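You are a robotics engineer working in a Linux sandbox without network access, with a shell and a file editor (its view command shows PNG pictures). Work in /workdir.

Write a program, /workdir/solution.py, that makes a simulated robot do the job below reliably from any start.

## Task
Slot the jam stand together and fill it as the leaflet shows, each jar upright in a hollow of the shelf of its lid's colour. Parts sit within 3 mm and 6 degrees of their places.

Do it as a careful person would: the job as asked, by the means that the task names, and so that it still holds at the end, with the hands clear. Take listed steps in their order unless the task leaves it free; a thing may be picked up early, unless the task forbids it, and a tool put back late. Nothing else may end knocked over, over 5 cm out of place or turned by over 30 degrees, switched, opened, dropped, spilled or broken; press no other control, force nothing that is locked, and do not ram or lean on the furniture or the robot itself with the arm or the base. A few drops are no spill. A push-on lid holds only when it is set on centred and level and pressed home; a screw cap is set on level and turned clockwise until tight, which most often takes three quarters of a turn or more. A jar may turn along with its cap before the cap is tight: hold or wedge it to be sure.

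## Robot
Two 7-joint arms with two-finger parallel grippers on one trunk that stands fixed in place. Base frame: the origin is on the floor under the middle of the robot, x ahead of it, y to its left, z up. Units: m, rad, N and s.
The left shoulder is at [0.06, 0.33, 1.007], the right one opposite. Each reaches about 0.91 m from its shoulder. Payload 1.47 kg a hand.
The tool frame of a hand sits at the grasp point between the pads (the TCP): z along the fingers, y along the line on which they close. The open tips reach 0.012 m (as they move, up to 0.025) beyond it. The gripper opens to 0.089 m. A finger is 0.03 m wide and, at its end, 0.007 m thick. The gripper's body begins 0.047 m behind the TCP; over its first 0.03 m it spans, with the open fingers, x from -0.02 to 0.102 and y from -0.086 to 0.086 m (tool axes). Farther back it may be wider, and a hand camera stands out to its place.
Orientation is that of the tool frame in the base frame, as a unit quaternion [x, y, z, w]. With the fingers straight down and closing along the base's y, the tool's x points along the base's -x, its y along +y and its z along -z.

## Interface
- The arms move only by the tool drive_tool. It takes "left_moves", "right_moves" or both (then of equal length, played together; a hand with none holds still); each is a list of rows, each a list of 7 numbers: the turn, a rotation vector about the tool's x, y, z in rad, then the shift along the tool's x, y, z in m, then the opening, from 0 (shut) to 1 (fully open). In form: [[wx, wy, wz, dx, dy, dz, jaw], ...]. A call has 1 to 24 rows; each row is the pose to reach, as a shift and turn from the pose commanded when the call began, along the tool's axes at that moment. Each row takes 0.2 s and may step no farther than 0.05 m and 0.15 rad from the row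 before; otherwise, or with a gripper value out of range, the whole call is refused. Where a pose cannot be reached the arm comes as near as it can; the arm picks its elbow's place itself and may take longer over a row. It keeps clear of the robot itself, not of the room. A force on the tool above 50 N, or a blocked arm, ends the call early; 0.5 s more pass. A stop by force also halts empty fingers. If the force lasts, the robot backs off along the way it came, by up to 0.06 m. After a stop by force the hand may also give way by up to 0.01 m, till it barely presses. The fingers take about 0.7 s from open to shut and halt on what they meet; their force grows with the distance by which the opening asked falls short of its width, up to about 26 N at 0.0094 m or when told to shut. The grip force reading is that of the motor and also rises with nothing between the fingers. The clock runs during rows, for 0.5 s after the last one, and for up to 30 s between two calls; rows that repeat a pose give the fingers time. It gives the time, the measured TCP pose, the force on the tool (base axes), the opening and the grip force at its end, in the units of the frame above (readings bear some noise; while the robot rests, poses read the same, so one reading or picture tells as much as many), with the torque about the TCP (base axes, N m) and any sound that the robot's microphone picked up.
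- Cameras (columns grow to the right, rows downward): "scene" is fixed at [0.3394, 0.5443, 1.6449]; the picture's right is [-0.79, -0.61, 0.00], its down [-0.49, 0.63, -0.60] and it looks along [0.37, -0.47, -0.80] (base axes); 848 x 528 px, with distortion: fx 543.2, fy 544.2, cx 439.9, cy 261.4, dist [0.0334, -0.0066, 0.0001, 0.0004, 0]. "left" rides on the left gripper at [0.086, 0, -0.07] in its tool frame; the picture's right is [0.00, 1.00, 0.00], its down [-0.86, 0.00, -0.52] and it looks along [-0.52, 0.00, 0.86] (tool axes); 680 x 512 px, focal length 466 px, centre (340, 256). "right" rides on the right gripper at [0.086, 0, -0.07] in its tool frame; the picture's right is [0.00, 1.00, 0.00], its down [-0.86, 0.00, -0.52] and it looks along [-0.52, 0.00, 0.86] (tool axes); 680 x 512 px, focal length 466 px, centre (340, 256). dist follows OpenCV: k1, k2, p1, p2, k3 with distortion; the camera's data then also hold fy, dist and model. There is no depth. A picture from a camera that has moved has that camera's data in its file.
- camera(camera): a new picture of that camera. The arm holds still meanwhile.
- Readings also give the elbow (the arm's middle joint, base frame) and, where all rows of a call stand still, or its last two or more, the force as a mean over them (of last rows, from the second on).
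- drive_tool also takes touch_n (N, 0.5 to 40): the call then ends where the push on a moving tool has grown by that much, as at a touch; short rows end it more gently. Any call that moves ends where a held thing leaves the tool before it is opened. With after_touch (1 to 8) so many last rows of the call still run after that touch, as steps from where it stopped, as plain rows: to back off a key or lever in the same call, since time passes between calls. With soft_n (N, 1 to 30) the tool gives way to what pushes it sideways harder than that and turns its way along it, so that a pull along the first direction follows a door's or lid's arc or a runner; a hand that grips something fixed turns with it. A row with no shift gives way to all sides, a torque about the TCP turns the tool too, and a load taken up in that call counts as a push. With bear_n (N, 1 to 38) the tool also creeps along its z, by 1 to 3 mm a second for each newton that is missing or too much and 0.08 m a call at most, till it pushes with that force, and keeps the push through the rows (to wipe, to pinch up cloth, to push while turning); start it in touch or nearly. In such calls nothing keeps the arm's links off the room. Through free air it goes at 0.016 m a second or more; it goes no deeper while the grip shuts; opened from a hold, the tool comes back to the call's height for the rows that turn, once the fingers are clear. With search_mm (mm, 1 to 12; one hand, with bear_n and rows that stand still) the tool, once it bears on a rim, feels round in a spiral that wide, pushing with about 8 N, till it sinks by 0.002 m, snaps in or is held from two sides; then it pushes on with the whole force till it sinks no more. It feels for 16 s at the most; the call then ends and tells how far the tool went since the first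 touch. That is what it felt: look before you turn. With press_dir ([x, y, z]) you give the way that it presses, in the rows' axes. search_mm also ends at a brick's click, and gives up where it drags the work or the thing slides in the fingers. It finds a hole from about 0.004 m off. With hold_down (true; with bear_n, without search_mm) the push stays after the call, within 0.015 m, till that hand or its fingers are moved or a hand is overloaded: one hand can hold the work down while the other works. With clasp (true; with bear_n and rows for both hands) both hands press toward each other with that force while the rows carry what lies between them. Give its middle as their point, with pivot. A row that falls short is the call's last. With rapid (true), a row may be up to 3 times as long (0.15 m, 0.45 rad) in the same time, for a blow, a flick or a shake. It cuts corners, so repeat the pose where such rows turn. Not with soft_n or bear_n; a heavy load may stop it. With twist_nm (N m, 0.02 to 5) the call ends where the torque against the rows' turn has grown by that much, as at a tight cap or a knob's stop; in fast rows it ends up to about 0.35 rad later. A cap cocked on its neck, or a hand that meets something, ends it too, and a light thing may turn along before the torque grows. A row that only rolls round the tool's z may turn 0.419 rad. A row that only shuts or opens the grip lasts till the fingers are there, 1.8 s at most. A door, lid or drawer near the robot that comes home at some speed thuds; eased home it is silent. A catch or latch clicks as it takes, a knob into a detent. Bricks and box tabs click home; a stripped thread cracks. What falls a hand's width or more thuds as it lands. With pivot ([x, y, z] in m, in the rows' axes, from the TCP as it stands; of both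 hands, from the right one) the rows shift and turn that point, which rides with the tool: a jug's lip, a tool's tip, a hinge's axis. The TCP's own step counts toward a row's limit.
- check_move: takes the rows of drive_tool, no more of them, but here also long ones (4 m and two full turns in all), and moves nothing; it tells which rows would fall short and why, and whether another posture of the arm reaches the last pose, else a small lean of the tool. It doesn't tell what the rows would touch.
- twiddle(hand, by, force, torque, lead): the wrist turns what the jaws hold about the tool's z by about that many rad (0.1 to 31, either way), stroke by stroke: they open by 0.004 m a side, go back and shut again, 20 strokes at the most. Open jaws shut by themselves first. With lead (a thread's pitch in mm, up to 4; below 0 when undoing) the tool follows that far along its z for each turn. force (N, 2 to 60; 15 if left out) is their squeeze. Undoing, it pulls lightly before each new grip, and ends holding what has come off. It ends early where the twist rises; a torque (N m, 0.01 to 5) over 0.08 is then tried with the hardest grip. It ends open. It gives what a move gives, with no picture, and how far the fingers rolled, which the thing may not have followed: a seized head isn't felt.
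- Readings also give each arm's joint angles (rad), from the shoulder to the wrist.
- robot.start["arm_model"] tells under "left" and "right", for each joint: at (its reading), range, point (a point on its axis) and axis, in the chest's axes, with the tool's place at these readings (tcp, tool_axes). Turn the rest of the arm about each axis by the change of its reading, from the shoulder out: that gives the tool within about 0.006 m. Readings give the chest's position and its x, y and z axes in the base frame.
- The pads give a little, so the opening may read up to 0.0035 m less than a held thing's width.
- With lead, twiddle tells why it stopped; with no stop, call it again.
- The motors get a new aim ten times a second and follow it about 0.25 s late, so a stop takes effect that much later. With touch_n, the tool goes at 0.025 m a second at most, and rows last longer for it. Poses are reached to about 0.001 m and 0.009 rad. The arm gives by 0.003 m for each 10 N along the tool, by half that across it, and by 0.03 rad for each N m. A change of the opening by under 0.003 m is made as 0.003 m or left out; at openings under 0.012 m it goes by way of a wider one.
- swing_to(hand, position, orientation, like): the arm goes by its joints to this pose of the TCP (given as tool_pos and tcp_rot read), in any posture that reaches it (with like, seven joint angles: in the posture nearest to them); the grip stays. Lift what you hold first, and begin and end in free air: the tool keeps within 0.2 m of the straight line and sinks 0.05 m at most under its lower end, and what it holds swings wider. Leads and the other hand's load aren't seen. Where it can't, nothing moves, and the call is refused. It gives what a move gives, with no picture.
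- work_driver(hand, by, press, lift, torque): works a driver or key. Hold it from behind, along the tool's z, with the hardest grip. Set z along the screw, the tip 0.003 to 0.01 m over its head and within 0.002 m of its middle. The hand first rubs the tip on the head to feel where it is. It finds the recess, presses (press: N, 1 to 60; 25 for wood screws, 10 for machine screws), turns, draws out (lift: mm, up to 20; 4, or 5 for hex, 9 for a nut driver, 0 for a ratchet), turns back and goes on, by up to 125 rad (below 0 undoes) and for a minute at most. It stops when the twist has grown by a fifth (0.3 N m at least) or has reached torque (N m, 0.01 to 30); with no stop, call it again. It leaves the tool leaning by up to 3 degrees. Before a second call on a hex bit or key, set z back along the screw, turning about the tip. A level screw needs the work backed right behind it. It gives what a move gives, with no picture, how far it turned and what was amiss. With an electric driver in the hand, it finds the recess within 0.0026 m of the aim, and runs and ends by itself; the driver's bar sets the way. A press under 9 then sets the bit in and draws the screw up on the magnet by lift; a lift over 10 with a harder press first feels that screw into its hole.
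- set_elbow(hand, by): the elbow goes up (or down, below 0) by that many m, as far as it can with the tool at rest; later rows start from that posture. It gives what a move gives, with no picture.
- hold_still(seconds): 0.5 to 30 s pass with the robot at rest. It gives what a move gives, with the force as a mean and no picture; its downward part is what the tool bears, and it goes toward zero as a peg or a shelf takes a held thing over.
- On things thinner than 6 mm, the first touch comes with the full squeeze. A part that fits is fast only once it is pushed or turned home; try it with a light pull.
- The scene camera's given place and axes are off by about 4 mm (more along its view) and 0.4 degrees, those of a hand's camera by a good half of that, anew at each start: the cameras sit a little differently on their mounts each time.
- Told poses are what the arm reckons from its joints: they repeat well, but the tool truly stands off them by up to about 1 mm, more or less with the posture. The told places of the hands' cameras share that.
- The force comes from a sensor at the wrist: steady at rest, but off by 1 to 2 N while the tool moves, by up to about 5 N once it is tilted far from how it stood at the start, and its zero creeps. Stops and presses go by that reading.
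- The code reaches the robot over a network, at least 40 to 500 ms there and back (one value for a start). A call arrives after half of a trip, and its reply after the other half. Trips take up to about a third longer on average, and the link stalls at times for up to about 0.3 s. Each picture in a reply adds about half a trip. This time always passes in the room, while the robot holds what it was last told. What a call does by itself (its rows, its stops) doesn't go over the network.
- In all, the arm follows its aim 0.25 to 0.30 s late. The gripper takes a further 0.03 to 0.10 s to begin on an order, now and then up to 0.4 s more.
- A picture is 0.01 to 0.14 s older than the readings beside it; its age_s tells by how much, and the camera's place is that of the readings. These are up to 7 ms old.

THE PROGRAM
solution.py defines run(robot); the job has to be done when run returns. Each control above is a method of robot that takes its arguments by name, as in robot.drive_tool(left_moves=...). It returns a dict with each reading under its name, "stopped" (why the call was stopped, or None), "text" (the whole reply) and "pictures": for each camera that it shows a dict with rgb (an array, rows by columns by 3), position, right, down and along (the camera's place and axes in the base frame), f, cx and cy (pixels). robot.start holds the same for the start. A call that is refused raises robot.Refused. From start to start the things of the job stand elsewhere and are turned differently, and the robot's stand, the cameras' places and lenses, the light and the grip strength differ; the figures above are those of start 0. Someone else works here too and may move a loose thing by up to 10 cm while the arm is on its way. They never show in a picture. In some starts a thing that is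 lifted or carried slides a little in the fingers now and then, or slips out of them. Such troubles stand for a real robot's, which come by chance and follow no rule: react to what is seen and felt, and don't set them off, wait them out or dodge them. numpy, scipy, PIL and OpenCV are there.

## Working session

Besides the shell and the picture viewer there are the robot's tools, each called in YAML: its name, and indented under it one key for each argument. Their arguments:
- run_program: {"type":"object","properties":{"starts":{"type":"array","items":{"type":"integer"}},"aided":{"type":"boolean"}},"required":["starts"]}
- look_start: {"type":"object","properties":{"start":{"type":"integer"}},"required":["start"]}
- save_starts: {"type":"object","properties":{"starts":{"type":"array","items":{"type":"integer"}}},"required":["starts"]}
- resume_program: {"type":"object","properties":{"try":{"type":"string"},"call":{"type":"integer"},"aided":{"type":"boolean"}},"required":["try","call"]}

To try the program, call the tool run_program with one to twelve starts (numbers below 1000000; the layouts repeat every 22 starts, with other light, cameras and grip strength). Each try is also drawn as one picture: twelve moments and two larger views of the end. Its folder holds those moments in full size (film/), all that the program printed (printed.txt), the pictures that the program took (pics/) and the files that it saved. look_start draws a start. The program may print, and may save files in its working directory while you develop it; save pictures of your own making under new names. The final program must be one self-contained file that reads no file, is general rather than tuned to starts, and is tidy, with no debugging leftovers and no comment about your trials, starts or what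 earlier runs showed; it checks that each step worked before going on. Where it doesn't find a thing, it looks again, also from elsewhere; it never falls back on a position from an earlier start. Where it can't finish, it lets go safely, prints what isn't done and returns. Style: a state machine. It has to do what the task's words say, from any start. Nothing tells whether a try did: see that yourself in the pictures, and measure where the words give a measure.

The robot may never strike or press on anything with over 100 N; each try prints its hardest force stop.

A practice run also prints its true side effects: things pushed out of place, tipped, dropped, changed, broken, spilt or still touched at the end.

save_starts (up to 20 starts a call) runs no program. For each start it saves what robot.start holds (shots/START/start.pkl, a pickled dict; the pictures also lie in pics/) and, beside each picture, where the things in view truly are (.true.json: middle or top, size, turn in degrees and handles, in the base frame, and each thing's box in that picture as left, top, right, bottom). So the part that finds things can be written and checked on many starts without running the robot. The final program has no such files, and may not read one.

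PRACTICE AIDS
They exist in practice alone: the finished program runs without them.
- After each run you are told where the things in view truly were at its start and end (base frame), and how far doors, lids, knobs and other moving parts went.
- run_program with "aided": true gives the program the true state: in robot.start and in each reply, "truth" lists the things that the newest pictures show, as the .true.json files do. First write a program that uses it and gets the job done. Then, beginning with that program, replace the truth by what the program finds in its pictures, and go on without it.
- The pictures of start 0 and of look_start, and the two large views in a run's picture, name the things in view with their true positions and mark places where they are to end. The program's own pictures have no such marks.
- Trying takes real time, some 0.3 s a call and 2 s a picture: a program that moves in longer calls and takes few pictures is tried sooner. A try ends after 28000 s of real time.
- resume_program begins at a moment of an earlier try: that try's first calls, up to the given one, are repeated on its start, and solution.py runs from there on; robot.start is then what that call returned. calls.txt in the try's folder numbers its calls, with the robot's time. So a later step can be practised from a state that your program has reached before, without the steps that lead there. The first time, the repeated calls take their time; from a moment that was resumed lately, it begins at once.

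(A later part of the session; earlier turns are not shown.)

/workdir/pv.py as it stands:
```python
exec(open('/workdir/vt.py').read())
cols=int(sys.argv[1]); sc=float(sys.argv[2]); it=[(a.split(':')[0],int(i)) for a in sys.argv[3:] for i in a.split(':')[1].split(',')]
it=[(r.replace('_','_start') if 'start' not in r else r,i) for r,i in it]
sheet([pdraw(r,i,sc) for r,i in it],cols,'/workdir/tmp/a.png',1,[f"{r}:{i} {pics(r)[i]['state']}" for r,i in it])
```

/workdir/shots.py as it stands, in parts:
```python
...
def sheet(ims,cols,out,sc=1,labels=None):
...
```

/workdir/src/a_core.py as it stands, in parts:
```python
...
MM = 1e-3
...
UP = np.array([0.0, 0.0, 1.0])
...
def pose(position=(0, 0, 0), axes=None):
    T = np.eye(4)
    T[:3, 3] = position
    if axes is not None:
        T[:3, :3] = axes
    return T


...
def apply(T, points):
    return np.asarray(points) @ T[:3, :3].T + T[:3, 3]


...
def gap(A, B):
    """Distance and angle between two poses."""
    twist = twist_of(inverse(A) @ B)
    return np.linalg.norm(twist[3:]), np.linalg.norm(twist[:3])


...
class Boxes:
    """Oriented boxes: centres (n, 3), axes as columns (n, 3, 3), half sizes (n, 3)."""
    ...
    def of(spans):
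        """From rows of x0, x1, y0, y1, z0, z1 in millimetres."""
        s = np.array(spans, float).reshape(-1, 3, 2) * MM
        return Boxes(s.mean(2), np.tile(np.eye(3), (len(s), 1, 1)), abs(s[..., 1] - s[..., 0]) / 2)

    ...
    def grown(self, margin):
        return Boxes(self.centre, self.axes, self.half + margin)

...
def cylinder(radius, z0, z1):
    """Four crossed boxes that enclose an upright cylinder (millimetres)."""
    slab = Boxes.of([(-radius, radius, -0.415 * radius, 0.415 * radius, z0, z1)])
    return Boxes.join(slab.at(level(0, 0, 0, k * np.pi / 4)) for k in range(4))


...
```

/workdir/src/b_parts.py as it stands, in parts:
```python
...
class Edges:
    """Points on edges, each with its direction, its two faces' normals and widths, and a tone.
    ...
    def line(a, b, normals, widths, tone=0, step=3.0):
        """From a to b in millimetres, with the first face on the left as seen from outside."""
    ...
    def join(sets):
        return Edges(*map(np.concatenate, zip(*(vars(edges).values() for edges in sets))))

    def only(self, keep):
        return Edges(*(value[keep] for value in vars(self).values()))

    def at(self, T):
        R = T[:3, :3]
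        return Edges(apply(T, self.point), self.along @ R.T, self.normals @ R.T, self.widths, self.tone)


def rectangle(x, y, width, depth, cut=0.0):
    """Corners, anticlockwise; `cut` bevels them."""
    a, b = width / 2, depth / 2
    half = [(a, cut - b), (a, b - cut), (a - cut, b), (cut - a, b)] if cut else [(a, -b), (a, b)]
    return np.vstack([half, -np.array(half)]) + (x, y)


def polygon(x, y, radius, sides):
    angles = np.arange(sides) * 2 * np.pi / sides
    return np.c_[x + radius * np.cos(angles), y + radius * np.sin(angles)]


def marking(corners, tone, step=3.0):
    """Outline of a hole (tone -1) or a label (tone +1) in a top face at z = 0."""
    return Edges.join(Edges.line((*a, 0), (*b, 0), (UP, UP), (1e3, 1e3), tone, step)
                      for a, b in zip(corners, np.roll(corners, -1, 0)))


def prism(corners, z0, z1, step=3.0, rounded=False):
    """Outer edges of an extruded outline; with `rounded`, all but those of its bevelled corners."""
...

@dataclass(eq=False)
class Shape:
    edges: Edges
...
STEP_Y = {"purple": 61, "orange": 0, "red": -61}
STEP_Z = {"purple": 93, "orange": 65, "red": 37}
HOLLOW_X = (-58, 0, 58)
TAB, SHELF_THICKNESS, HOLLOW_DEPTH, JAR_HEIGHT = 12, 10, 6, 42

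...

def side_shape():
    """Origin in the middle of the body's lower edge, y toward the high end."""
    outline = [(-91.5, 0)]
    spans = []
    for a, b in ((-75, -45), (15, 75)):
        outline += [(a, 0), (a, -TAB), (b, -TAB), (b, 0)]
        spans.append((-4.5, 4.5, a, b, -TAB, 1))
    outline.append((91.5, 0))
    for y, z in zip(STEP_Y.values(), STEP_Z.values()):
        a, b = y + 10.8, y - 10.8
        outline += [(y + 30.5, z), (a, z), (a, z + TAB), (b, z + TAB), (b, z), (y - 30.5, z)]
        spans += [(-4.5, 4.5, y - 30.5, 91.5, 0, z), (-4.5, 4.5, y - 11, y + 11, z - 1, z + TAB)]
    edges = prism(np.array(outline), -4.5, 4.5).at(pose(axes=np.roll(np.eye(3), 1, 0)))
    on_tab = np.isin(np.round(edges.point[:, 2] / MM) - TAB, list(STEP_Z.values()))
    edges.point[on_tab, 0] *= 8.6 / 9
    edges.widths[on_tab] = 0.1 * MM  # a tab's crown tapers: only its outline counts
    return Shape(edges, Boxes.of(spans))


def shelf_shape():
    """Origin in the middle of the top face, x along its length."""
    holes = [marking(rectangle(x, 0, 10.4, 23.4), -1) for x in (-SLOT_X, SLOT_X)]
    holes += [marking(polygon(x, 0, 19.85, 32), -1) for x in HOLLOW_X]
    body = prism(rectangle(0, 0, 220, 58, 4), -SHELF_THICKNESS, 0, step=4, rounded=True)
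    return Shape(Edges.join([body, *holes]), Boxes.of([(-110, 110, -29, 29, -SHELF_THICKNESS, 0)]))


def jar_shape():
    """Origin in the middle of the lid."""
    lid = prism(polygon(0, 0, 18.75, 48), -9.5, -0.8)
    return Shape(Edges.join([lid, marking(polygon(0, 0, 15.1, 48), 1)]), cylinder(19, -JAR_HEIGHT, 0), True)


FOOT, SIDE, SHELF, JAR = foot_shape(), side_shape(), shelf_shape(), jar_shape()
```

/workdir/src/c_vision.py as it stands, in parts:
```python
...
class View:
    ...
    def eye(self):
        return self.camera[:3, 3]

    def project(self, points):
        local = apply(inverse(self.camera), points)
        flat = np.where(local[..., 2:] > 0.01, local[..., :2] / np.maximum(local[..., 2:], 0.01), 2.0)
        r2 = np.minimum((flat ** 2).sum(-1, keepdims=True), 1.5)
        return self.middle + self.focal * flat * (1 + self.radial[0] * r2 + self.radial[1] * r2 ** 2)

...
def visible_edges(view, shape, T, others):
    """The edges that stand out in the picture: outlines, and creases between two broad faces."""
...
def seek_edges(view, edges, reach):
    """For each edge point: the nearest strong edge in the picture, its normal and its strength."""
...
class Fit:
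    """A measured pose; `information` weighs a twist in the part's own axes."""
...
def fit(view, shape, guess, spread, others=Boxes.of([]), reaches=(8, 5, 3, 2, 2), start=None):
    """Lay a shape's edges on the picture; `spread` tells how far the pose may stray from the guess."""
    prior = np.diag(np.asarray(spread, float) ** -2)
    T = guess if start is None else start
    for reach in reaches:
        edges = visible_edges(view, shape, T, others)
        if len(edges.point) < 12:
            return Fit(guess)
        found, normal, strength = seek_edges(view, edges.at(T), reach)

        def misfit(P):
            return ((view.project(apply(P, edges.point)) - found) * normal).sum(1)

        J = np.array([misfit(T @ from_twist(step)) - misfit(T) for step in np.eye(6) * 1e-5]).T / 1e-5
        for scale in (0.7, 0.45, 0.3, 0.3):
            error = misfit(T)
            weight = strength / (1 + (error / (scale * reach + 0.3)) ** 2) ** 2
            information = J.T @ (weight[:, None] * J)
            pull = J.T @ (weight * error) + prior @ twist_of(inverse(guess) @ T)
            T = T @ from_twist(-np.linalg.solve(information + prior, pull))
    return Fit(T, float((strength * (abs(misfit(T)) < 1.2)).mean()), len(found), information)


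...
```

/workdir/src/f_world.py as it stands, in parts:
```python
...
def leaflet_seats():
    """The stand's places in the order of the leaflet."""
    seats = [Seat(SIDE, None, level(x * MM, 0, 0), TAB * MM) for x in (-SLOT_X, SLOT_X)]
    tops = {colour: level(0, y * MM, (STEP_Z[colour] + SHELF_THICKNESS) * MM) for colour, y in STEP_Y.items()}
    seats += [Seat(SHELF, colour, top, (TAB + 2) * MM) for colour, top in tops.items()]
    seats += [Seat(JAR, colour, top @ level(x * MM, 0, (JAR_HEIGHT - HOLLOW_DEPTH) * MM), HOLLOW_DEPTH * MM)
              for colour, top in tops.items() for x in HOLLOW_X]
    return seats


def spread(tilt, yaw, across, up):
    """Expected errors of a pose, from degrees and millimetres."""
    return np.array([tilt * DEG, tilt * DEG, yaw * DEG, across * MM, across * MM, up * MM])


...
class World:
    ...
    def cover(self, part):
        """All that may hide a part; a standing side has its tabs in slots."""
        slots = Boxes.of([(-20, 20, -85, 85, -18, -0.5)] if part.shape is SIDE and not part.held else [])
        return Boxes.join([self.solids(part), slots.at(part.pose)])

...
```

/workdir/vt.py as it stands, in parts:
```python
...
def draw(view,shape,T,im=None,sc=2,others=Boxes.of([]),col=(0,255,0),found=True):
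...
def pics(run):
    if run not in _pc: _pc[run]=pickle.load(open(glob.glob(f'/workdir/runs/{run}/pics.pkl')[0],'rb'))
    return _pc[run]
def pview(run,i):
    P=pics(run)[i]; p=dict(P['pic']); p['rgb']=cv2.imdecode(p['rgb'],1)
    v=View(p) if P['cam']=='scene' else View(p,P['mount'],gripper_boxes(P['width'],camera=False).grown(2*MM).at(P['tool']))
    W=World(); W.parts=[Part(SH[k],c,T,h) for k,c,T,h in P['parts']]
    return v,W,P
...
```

View /workdir/runs/011_start8/film.png

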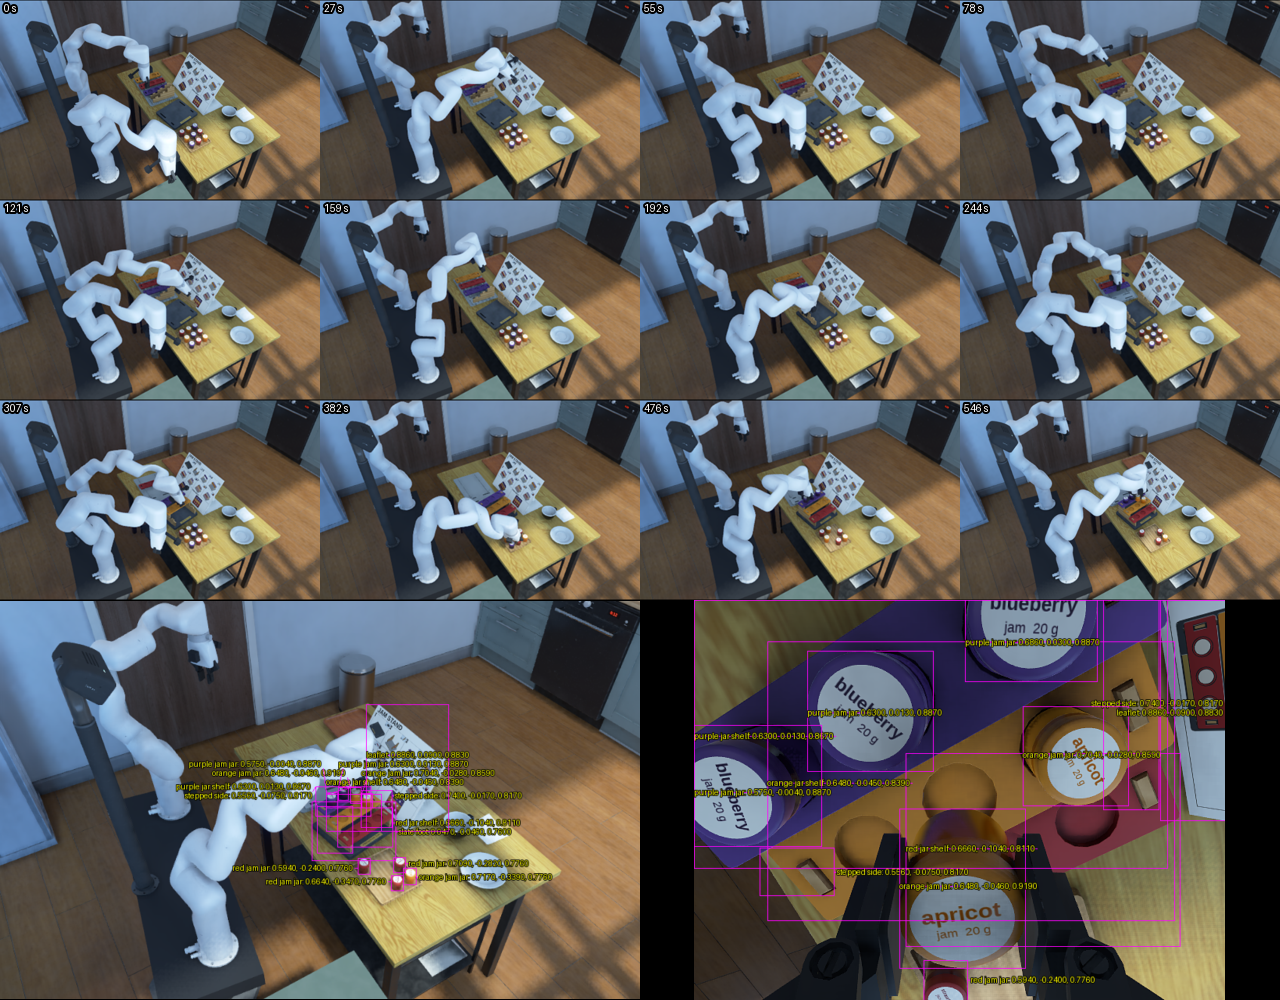

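```bash
cd /workdir && for r in 4 1 5 8; do echo == $r; grep -n -E "fit (jar|side)|pic |^[A-Z]" runs/011_start$r/log.txt | awk '/pic/{p=$4} /^[0-9]+:[A-Z]/{s=$1} /fit/{print p,s,$3,$4,$5}' | tr '\n' ';' | cut -c1-2500; echo; done; cat shots.py
```

```text
== 4
10 27:APPROACH side n162 s0.83;11 27:APPROACH side n150 s0.81;12 36:GRASP side n56 s0.81;13 42:CARRY side n56 s0.79;14 49:SEAT side n56 s0.83;15 60:CHECK side n149 s0.77;16 66:APPROACH side n162 s0.74;17 66:APPROACH side n147 s0.80;18 74:GRASP side n46 s0.74;19 80:CARRY side n46 s0.73;20 87:SEAT side n46 s0.73;21 99:CHECK side n160 s0.82;25 120:CARRY side n62 s0.70;25 120:CARRY side n0 s0.00;31 161:CARRY side n34 s0.74;31 161:CARRY side n0 s0.00;37 202:CARRY side n21 s0.94;37 202:CARRY side n0 s0.00;40 233:APPROACH jar n110 s0.92;41 233:APPROACH jar n120 s0.96;42 242:GRASP jar n117 s0.64;43 248:CARRY jar n121 s0.49;

== 1
14 36:APPROACH side n152 s0.84;15 36:APPROACH side n114 s0.77;16 44:GRASP side n54 s0.59;17 50:CARRY side n54 s0.56;

== 5
10 27:APPROACH side n139 s0.80;11 27:APPROACH side n183 s0.83;12 36:GRASP side n171 s0.77;13 42:CARRY side n204 s0.89;14 49:SEAT side n204 s0.92;15 60:CHECK side n108 s0.79;16 66:APPROACH side n156 s0.70;17 66:APPROACH side n147 s0.76;18 75:GRASP side n44 s0.60;19 81:CARRY side n44 s0.57;

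== 8
10 27:APPROACH side n141 s0.81;11 27:APPROACH side n183 s0.83;12 35:GRASP side n168 s0.80;13 41:CARRY side n203 s0.85;14 48:SEAT side n203 s0.88;15 59:CHECK side n115 s0.94;16 65:APPROACH side n158 s0.81;17 65:APPROACH side n147 s0.82;18 74:GRASP side n44 s0.66;19 80:CARRY side n44 s0.65;20 87:SEAT side n44 s0.65;21 113:CHECK side n154 s0.96;25 134:CARRY side n60 s0.89;25 134:CARRY side n0 s0.00;31 175:CARRY side n0 s0.00;31 175:CARRY side n69 s0.94;37 216:CARRY side n29 s0.90;37 216:CARRY side n27 s0.89;40 243:APPROACH jar n96 s0.93;41 243:APPROACH jar n113 s0.96;42 252:GRASP jar n96 s0.80;43 258:CARRY jar n94 s0.76;44 266:SEAT jar n96 s0.71;45 276:CHECK jar n96 s0.90;46 282:APPROACH jar n103 s0.98;47 282:APPROACH jar n120 s0.97;48 290:GRASP jar n114 s0.58;49 296:CARRY jar n112 s0.64;50 304:SEAT jar n116 s0.60;51 314:CHECK jar n109 s0.88;52 320:APPROACH jar n104 s0.98;53 320:APPROACH jar n120 s0.97;54 328:GRASP jar n116 s0.54;55 334:CARRY jar n116 s0.62;56 342:SEAT jar n116 s0.65;57 352:CHECK jar n109 s0.92;58 358:APPROACH jar n96 s0.91;59 358:APPROACH jar n96 s0.94;60 366:GRASP jar n82 s0.97;61 372:CARRY jar n82 s0.97;62 380:SEAT jar n86 s0.97;63 390:CHECK jar n96 s0.86;64 396:APPROACH jar n104 s0.97;65 396:APPROACH jar n120 s0.93;66 404:GRASP jar n115 s0.67;67 410:CARRY jar n117 s0.54;

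import pickle,sys,cv2,numpy as np
def load(run): return pickle.load(open(f'/workdir/runs/{run}/shots.pkl','rb'))
def sheet(ims,cols,out,sc=1,labels=None):
    ims=[np.ascontiguousarray(i) for i in ims]
    if sc!=1: ims=[cv2.resize(i,None,fx=sc,fy=sc,interpolation=cv2.INTER_CUBIC if sc>1 else cv2.INTER_AREA) for i in ims]
    if labels:
        for i,l in zip(ims,labels): cv2.putText(i,str(l),(4,14),0,0.45,(255,255,0),1)
    H=max(i.shape[0] for i in ims); W=max(i.shape[1] for i in ims)
    ims=[cv2.copyMakeBorder(i,0,H-i.shape[0],0,W-i.shape[1],0) for i in ims]
    while len(ims)%cols: ims.append(np.zeros_like(ims[0]))
    cv2.imwrite(out,np.vstack([np.hstack(ims[j:j+cols]) for j in range(0,len(ims),cols)])[:,:,::-1])
if __name__=='__main__':
    s=load(sys.argv[1]); idx=[int(i) for i in sys.argv[4:]] or range(len(s))
    sheet([s[i][2]['rgb'] for i in idx],int(sys.argv[2]),'tmp/a.png',float(sys.argv[3]),[f'{i} {s[i][0]}' for i in idx])
```

```bash
cd /workdir && cat > tmp/w1.py <<'E'
exec(open('/workdir/vt.py').read())
ims=[]
for r,i in (('011_start1',17),('011_start5',19),('011_start8',20),('011_start4',20),('011_start4',14),('011_start8',14)):
    v,W,P=pview(r,i); p=[p for p in W.parts if p.held][0]; T=[f for f in P['fits'] if f[0]=='side'][0][2]
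    im=draw(v,SIDE,T,None,2,W.cover(p)); ims.append(im[0:1024,460:900])
sheet(ims,6,'tmp/a.png',0.75)
E
python3 tmp/w1.py
```

```text
(no output)
```

View /workdir/tmp/a.png

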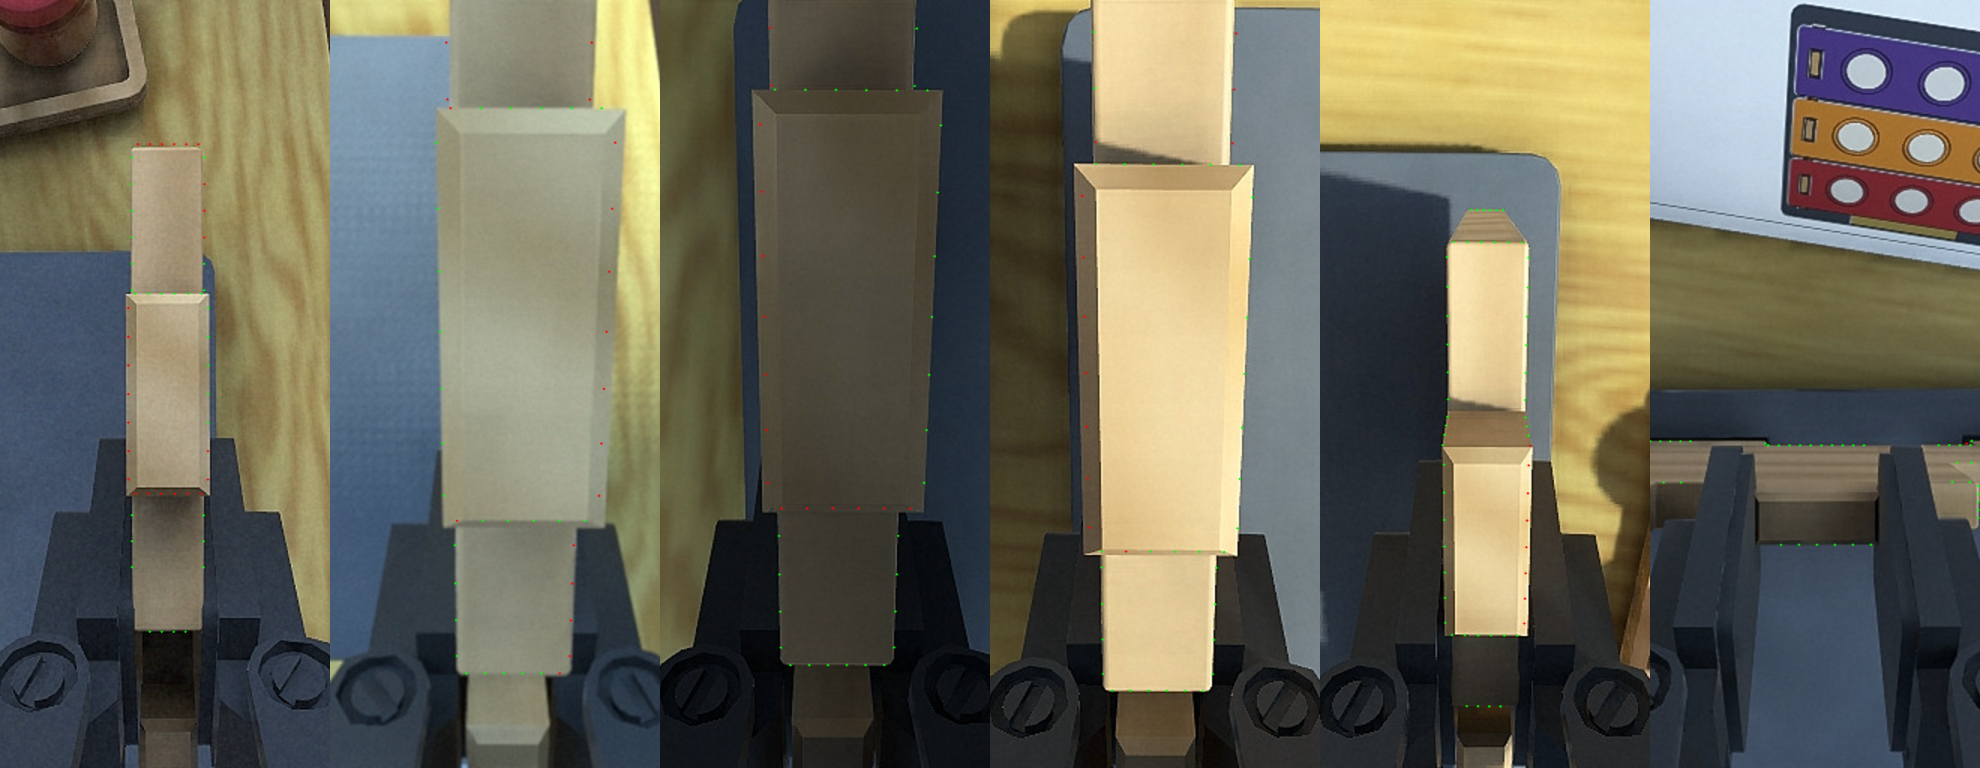

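```bash
cd /workdir && python3 pv.py 2 1.4 011_8:11,12 011_5:15,14
```

```text
(no output)
```

View /workdir/tmp/a.png

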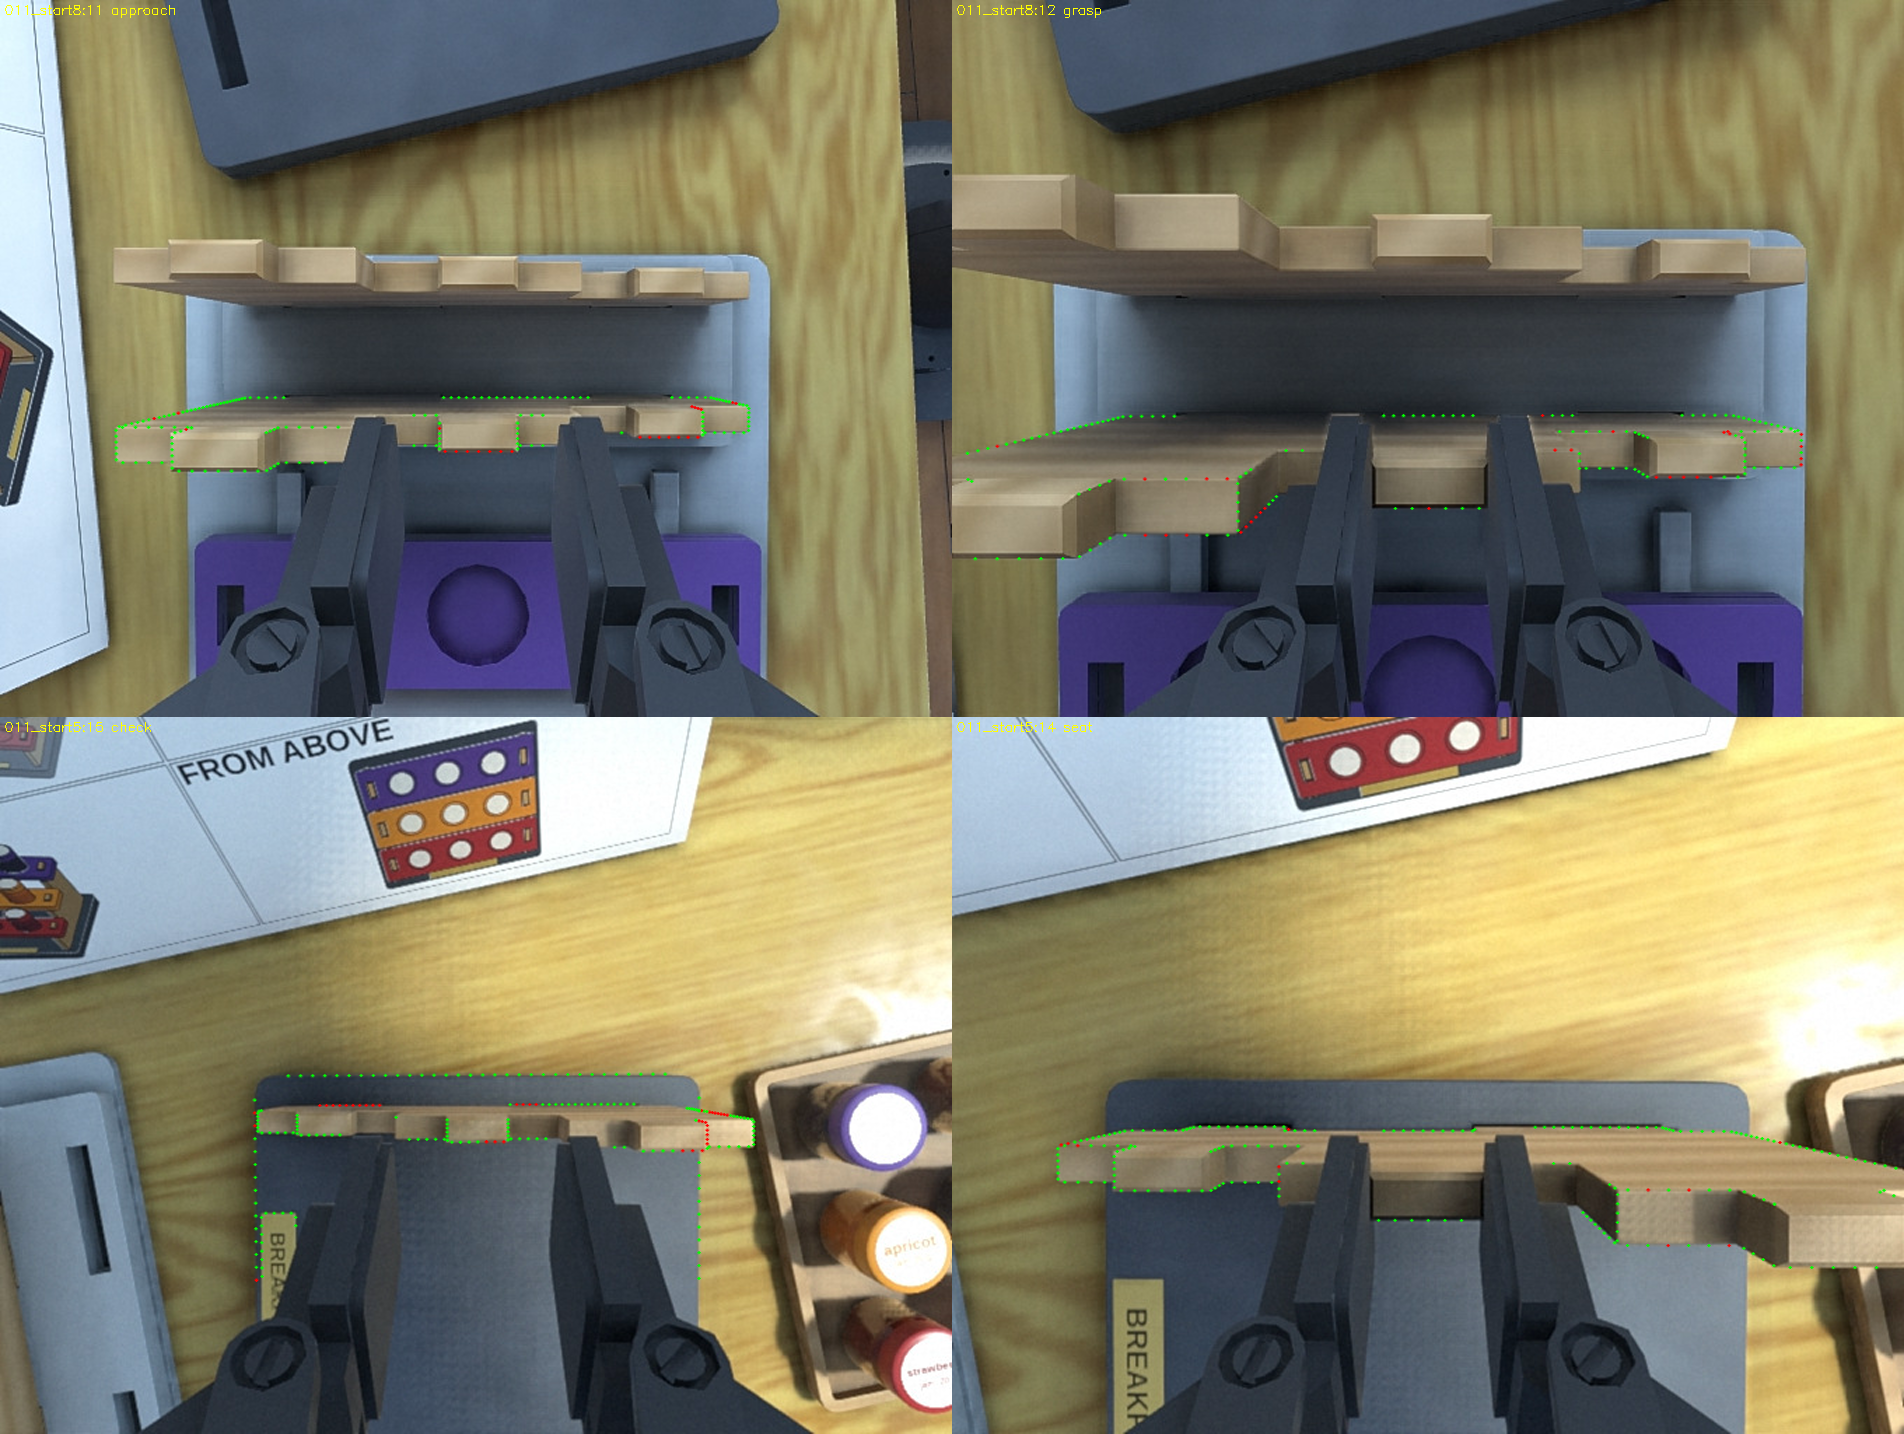

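```bash
cd /workdir && cat > tmp/w2.py <<'E'
exec(open('/workdir/vt.py').read())
def mk(sw=4.5,tw=4.5,tl=11,h1=11,h2=13,c=1.2,L=91.5,sy=30.5,dz=0):
    outline=[(-L,0)]
    for a,b in ((-75,-45),(15,75)): outline+=[(a,0),(a,-TAB),(b,-TAB),(b,0)]
    outline.append((L,0)); extra=[]
    for y,z in zip(STEP_Y.values(),STEP_Z.values()):
        z+=dz
        outline+=[(min(y+61-sy,L),z),(max(y-sy,-L),z)]
        t=prism(rectangle(0,y,2*tw,2*tl),z,z+h1); extra.append(t.only(abs(t.along[:,2])>.9))
        lo,hi=rectangle(0,y,2*tw,2*tl),rectangle(0,y,2*(tw-c),2*(tl-c))
        for k,w in enumerate(np.array([(1,0,0),(0,1,0),(-1,0,0),(0,-1,0)],float)):
            s=w*(h2-h1)+UP*c; s/=np.linalg.norm(s)
            extra+=[Edges.line((*lo[k],z+h1),(*lo[(k+1)%4],z+h1),(s,w),(.1,.1)),Edges.line((*hi[k],z+h2),(*hi[(k+1)%4],z+h2),(UP,s),(.1,.1))]
    e=prism(np.array(outline),-sw,sw).at(pose(axes=np.roll(np.eye(3),1,0)))
    under=(e.normals[:,:,2].max(1)>.9)&(abs((e.point[:,1]/MM+30.5)%61-30.5)<11.5)
    return Shape(Edges.join([e.only(~under),*extra]),SIDE.boxes.grown(-0.3*MM))
data=[]
for r in ('011_start4','011_start1','011_start5','011_start8'):
    for i,P in enumerate(pics(r)):
        for k,g,T in P['fits']:
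            if k=='side' and i<22:
                v,W,_=pview(r,i); c=[p for p in W.parts if p.shape is SIDE]
                p=min(c,key=lambda p:0 if p.held and np.linalg.norm(g[:3,3]-P['tool'][:3,3])<.12 else gap(p.pose,g)[0])
                if P['state']!='carry': data.append((r,i,v,T,W.cover(p)))
def score(S,verbose=False):
    out=[]
    for r,i,v,T,c in data:
        f=fit(v,S,T,spread(.2,.2,.5,.5),c,(4,2,2)); e=visible_edges(v,S,f.pose,c).at(f.pose); fo,n,s=seek_edges(v,e,3)
        d=((v.project(e.point)-fo)*n).sum(1); out.append((np.mean(s*np.exp(-(d/0.8)**2)),f.support))
    if verbose: print(np.array(out)[:,1])
    return np.mean(out,0)
print(len(data),score(SIDE,True))
p=dict(sw=4.5,tw=4.5,tl=11,h1=11,h2=13,c=1.2,L=91.5,sy=30.5,dz=0); best=score(mk(**p))[0]
for it in range(3):
  for k,st in dict(h1=.5,h2=.5,sw=.1,tw=.1,tl=.15,c=.3,L=.25,sy=.25,dz=.5).items():
    for sg in (1,-1):
        while True:
            q=dict(p); q[k]+=sg*st
            if q['h2']<=q['h1']: break
            s=score(mk(**q))[0]
            if s>best+1e-4: best,p=s,q
            else: break
  print(p,best,flush=True)
print(score(mk(**p),True))
E
time python3 tmp/w2.py
```

```text
[0.82 0.81 0.85 0.83 0.77 0.74 0.8  0.76 0.74 0.81 0.83 0.77 0.54 0.78 0.82 0.81 0.92 0.79 0.71 0.75 0.61 0.83 0.83 0.81 0.87 0.94 0.8  0.8  0.63 0.67 0.96]
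31 [0.63 0.79]
{'sw': 4.5, 'tw': 4.5, 'tl': 11, 'h1': 12.0, 'h2': 14.0, 'c': 1.2, 'L': 91.25, 'sy': 30.25, 'dz': 0} 0.7210557794352819
{'sw': 4.5, 'tw': 4.5, 'tl': 11, 'h1': 12.0, 'h2': 15.0, 'c': 1.2, 'L': 91.25, 'sy': 30.25, 'dz': 0} 0.7262002506396421
{'sw': 4.5, 'tw': 4.5, 'tl': 11, 'h1': 12.0, 'h2': 15.0, 'c': 1.2, 'L': 91.25, 'sy': 30.25, 'dz': 0} 0.7262002506396421
[0.81 0.88 0.96 0.94 0.87 0.81 0.86 0.86 0.92 0.89 0.85 0.88 0.95 0.78 0.82 0.8  0.92 0.78 0.77 0.81 0.82 0.81 0.82 0.83 0.88 0.96 0.89 0.86 0.88 0.9  0.96]
[0.73 0.86]
real	0m26.368s
user	0m26.437s
sys	0m0.132s
```

```bash
cd /workdir && cat > tmp/w3.py <<'E'
exec(open('/workdir/vt.py').read())
ims=[]
for r,i in (('011_start4',41),('011_start4',43),('011_start8',47),('011_start8',55),('011_start8',57),('011_start8',61)):
    v,W,P=pview(r,i); T=[f for f in P['fits'] if f[0]=='jar'][0][2]
    im=draw(v,JAR,T,None,2); c=(v.project(T[:3,3])*2).astype(int); y=int(np.clip(c[1]-400,0,1024-640)); ims.append(im[y:y+640,c[0]-250:c[0]+250])
sheet(ims,3,'tmp/a.png',1)
E
python3 tmp/w3.py
```

```text
(no output)
```

View /workdir/tmp/a.png

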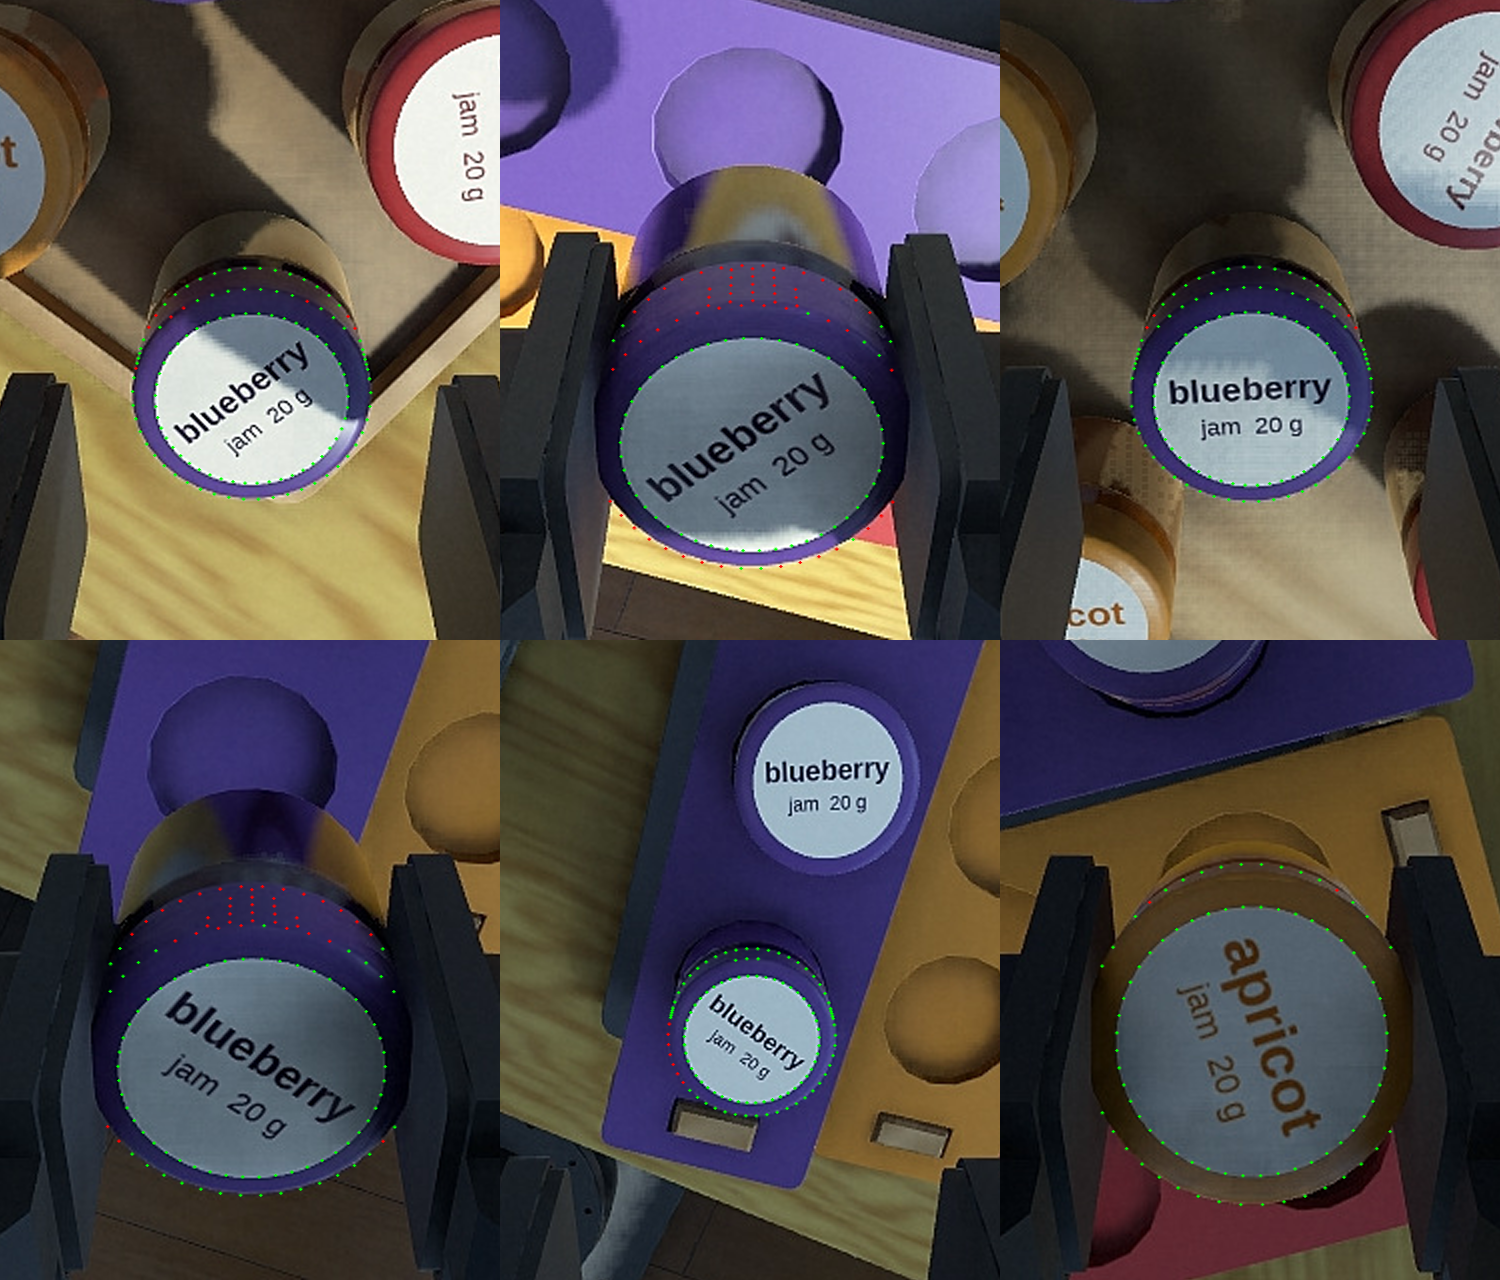

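```bash
cd /workdir && python3 - <<'E'
import re
s=open('src/b_parts.py').read()
s=s.replace('''@dataclass(eq=False)
class Shape:''','''def loft(rings):
    """Outline of a softly edged body through rings (corners, z) from the bottom up; it has no creases."""
    rings = np.array([np.c_[corners, np.full(len(corners), z)] for corners, z in rings])
    run = np.roll(rings, -1, 1) - rings
    walls = np.cross(run[1:], np.diff(rings, axis=0))
    cap = np.broadcast_to(UP, rings[:1].shape)
    faces = np.concatenate([-cap, walls / np.linalg.norm(walls, axis=2, keepdims=True), cap])
    return Edges.join(Edges.line(rings[i, k], rings[i, k] + run[i, k], faces[[i + 1, i], k], (0.01, 0.01))
                      for i, k in np.ndindex(rings.shape[:2]))


@dataclass(eq=False)
class Shape:''')
a=s.index('def side_shape'); b=s.index('def shelf_shape')
s=s[:a]+'''def side_shape():
    """Origin in the middle of the body's lower edge, y toward the high end."""
    outline, spans, tabs = [(-91.3, 0)], [], []
    for a, b in ((-75, -45), (15, 75)):
        outline += [(a, 0), (a, -TAB), (b, -TAB), (b, 0)]
        spans.append((-4.5, 4.5, a, b, -TAB, 1))
    outline.append((91.3, 0))
    for y, z in zip(STEP_Y.values(), STEP_Z.values()):
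        outline += [(outline[-1][0], z), (y - 30.3, z)]
        spans += [(-4.5, 4.5, y - 30.5, 91.5, 0, z), (-4.5, 4.5, y - 11, y + 11, z - 1, z + TAB)]
        stem = rectangle(0, y, 9, 22)
        corners = prism(stem, z, z + TAB)
        crown = loft([(stem, z), (stem, z + TAB), (rectangle(0, y, 6.6, 19.6), z + TAB + CROWN)])
        tabs += [corners.only(corners.along[:, 2] > 0.9), crown.only(crown.point[:, 2] > (z + 1) * MM)]
    body = prism(np.array(outline), -4.5, 4.5).at(pose(axes=np.roll(np.eye(3), 1, 0)))
    under_tab = (body.normals[..., 2].max(1) > 0.9) & (abs((body.point[:, 1] / MM + 30.5) % 61 - 30.5) < 11.5)
    return Shape(Edges.join([body.only(~under_tab), *tabs]), Boxes.of(spans))


'''+s[b:]
s=s.replace('TAB, SHELF_THICKNESS, HOLLOW_DEPTH, JAR_HEIGHT = 12, 10, 6, 42','TAB, CROWN, SHELF_THICKNESS, HOLLOW_DEPTH, JAR_HEIGHT = 12, 3, 10, 6, 42')
open('src/b_parts.py','w').write(s)
E
cat > tmp/w4.py <<'E'
exec(open('/workdir/vt.py').read())
def mk(r=19,h=10,c=1.2,d=1.2,rl=15.1,rb=19,hb=42,rh=19):
    ring=lambda r:polygon(0,0,r,48)
    lid=loft([(ring(rh),-h),(ring(r),-d),(ring(r-c),0)])
    body=loft([(ring(rb),-hb),(ring(rb),-20)]); body=body.only(body.point[:,2]<-0.03)
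    return Shape(Edges.join([lid,body,marking(ring(rl),1)]),JAR.boxes,True)
data=[]
for r in ('011_start4','011_start8'):
    for i,P in enumerate(pics(r)):
        for k,g,T in P['fits']:
            if k=='jar':
                v,W,_=pview(r,i); c=[p for p in W.parts if p.shape is JAR]
                p=min(c,key=lambda p:0 if p.held and np.linalg.norm(g[:3,3]-P['tool'][:3,3])<.12 else gap(p.pose,g)[0])
                data.append((r,i,v,T,W.cover(p)))
def score(S,verbose=False):
    out=[]
    for r,i,v,T,c in data:
        f=fit(v,S,T,spread(.1,.2,.5,.3),c,(4,2,2)); e0=visible_edges(v,S,f.pose,c); e=e0.at(f.pose); fo,n,s=seek_edges(v,e,3)
        d=((v.project(e.point)-fo)*n).sum(1); b=e0.point[:,2]<-.03; out.append((np.mean(s*np.exp(-(d/0.8)**2)),f.support,(s*(abs(d)<1.2))[b].sum()/(b.sum()+1e-9)))
    if verbose: print(np.array(out)[:,1:].T)
    return np.mean(out,0)
p=dict(r=19,h=10,c=1.2,d=1.2,rl=15.1,rb=18.5,hb=42,rh=19); best=score(mk(**p))[0]
for it in range(3):
  for k,st in dict(r=.1,h=.25,c=.3,d=.3,rl=.05,rb=.15,hb=.3,rh=.1).items():
    for sg in (1,-1):
        while True:
            q=dict(p); q[k]+=sg*st
            s=score(mk(**q))[0]
            if s>best+1e-4: best,p=s,q
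            else: break
  print(p,best,flush=True)
print(score(mk(**p),True))
E
time python3 tmp/w4.py
```

```text
{'r': 18.699999999999996, 'h': 10, 'c': 1.2, 'd': 1.2, 'rl': 15.1, 'rb': 18.35, 'hb': 40.80000000000001, 'rh': 19} 0.8351700525656152
{'r': 18.699999999999996, 'h': 10, 'c': 1.2, 'd': 1.2, 'rl': 15.1, 'rb': 18.5, 'hb': 40.20000000000002, 'rh': 19} 0.8511811449174089
{'r': 18.699999999999996, 'h': 10, 'c': 1.2, 'd': 1.2, 'rl': 15.1, 'rb': 18.65, 'hb': 39.60000000000002, 'rh': 19} 0.8683209907251295
[[0.93 0.96 0.98 0.99 0.9  0.96 0.97 0.96 0.98 0.91 0.97 0.96 0.97 0.95 0.98 0.89 0.98 0.96 0.97 0.96 0.98 0.93 0.93 0.97 0.97 0.95 0.97 0.93 0.93 0.92 0.93 0.94]
 [0.94 0.93 0.93 0.98 0.81 0.95 0.97 0.88 0.99 0.   0.89 0.91 0.95 0.87 0.98 0.   0.95 0.91 0.92 0.91 0.98 0.   0.98 0.98 0.98 0.92 0.99 0.   0.69 0.65 0.84 0.95]]
[0.87 0.95 0.8 ]
real	0m22.070s
user	0m22.038s
sys	0m0.174s
```

```bash
cd /workdir && sed -i '/^p=dict/,$d' tmp/w4.py && cat >> tmp/w4.py <<'E'
for rb in (18.4,18.7,19,19.2):
    print(rb,[round(score(mk(r=18.7,rb=rb,hb=hb))[0],3) for hb in (38,38.5,39,39.5,40,40.5)])
E
python3 tmp/w4.py
```

```text
18.4 [np.float64(0.761), np.float64(0.766), np.float64(0.778), np.float64(0.805), np.float64(0.831), np.float64(0.84)]
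18.7 [np.float64(0.809), np.float64(0.836), np.float64(0.863), np.float64(0.873), np.float64(0.865), np.float64(0.842)]
19 [np.float64(0.862), np.float64(0.869), np.float64(0.86), np.float64(0.831), np.float64(0.803), np.float64(0.789)]
19.2 [np.float64(0.841), np.float64(0.826), np.float64(0.797), np.float64(0.775), np.float64(0.768), np.float64(0.764)]
```

```bash
cd /workdir && python3 - <<'E'
s=open('src/b_parts.py').read()
a=s.index('    lid = prism(polygon'); b=s.index('FOOT, SIDE, SHELF, JAR = ')
s=s[:a]+'''    lid = loft([(polygon(0, 0, radius, 48), z) for radius, z in ((19, -10), (18.7, -1.2), (17.5, 0))])
    glass = loft([(polygon(0, 0, 18.85, 48), z) for z in (-39, -20)])
    edges = [lid, glass.only(glass.point[:, 2] < -30 * MM), marking(polygon(0, 0, 15.1, 48), 1)]
    return Shape(Edges.join(edges), cylinder(19, -JAR_HEIGHT, 0), True)


'''+s[b:]
open('src/b_parts.py','w').write(s)
s=open('src/c_vision.py').read()
s=s.replace('''    return Fit(T, float((strength * (abs(misfit(T)) < 1.2)).mean()), len(found), information)''','''    close = np.maximum(1.2, 0.25 * MM * view.focal[0] / np.linalg.norm(apply(T, edges.point) - view.eye, axis=1))
    return Fit(T, float((strength * (abs(misfit(T)) < close)).mean()), len(found), information)''')
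open('src/c_vision.py','w').write(s)
s=open('src/f_world.py').read()
s=s.replace("(TAB + 2) * MM","(TAB + CROWN) * MM")
open('src/f_world.py','w').write(s)
E
cat tmp/v9.py; time python3 tmp/v9.py
```

```text
exec(open('/workdir/vt.py').read())
for n in N10:
    s=load(f'010_start{n}'); views=[mkview(x) for x in s]; W=World(); t0=time.time()
    for v in views[:4]:
        for sh in (FOOT,SHELF): W.discover([v],sh,doubt=5)
    line=f'{n} first {len(W.parts)} '
    views,parts=loaded(n); vs=[v for v in views if v.tag in('survey','calib')]
    for sh in (SIDE,JAR): W.discover(vs,sh)
    line+=str([(KINDS[a],b) for a,b in W.missing()])
    for p in W.parts:
        q=min((q for q in parts if q.shape is p.shape),key=lambda q:gap(q.pose,p.pose)[0]); d=gap(q.pose,p.pose)[0]
        line+=f' {d*1e3:.0f}'+('' if not p.colour or p.colour in q.name else '!COL')
    H={}
    for q in parts:
        if q.shape in(JAR,SHELF):
            for v in views:
                if v.tag=='scene': continue
                if fit(v,q.shape,q.pose,spread(.1,1,2,.5),oth(parts,q),(3,2)).count<80: continue
                c=tint([v],q.pose,polygon(0,0,16.8,40) if q.shape is JAR else np.vstack([polygon(x, 0, 24, 16) for x in HOLLOW_X]))
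                if c is not None: h,sa,_=cv2.cvtColor(np.float32([[c]]),cv2.COLOR_RGB2HSV)[0,0]; H.setdefault(q.name[0],[]).append(((h+40)%360-40,sa))
    print(line,f'{time.time()-t0:.0f}s',{k:(int(min(a)[0]),int(max(a)[0]),round(float(min(b for _,b in a)),2)) for k,a in H.items()})
0 first 4 [] 2 3 3 4 0 1 0 1 0 0 1 1 1 1 1 13s {'r': (-18, -6, 0.4), 'o': (36, 39, 0.39), 'p': (237, 250, 0.44)}
1 first 4 [] 2 3 2 3 1 0 2 2 2 1 0 1 2 1 1 12s {'r': (-10, -6, 0.53), 'o': (33, 38, 0.55), 'p': (247, 252, 0.41)}
2 first 4 [] 3 3 3 6 1 0 1 1 1 1 1 1 1 2 1 14s {'r': (-9, -6, 0.54), 'o': (30, 35, 0.53), 'p': (247, 254, 0.49)}
5 first 4 [] 2 3 3 3 1 1 2 2 2 2 1 2 1 1 3 15s {'r': (-12, 7, 0.36), 'o': (33, 40, 0.46), 'p': (242, 262, 0.28)}
8 first 4 [] 3 2 3 2 1 0 1 1 1 1 0 0 1 2 0 15s {'r': (-14, -2, 0.5), 'o': (35, 39, 0.51), 'p': (241, 251, 0.45)}
9 first 4 [] 2 3 3 2 1 0 1 2 2 2 2 1 2 1 2 15s {'r': (-10, 11, 0.35), 'o': (35, 43, 0.32), 'p': (236, 264, 0.31)}
11 first 4 [] 1 1 2 2 1 1 0 0 1 1 1 1 1 1 1 14s {'r': (-9, 3, 0.42), 'o': (33, 42, 0.38), 'p': (246, 268, 0.3)}
14 first 4 [] 1 1 1 1 1 0 1 1 1 1 0 0 1 1 1 14s {'r': (-10, 2, 0.54), 'o': (35, 44, 0.5), 'p': (243, 255, 0.4)}
15 first 4 [('jar', 'purple'), ('jar', 'red')] 12 3 3 3 1 547 1 0 0 1 1 0 0 14s {'r': (-12, -7, 0.5), 'o': (33, 38, 0.51), 'p': (244, 250, 0.5)}
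17 first 4 [] 2 2 2 2 1 1 2 0 1 1 1 1 1 1 1 14s {'r': (-13, -3, 0.34), 'o': (34, 46, 0.29), 'p': (235, 248, 0.3)}
18 first 4 [('jar', 'red'), ('jar', 'purple'), ('jar', 'red')] 8 2 2 2 1 1 2 1 2 2 1 2 14s {'r': (-7, -4, 0.43), 'o': (31, 36, 0.42), 'p': (245, 252, 0.29)}
20 first 4 [('jar', 'purple'), ('jar', 'orange'), ('jar', 'red')] 3 2 3 6 1 0 2 2 2 3 3 2 15s {'r': (-9, 21, 0.4), 'o': (31, 36, 0.37), 'p': (-35, 296, 0.14)}
real	2m49.471s
user	2m45.819s
sys	0m6.336s
```

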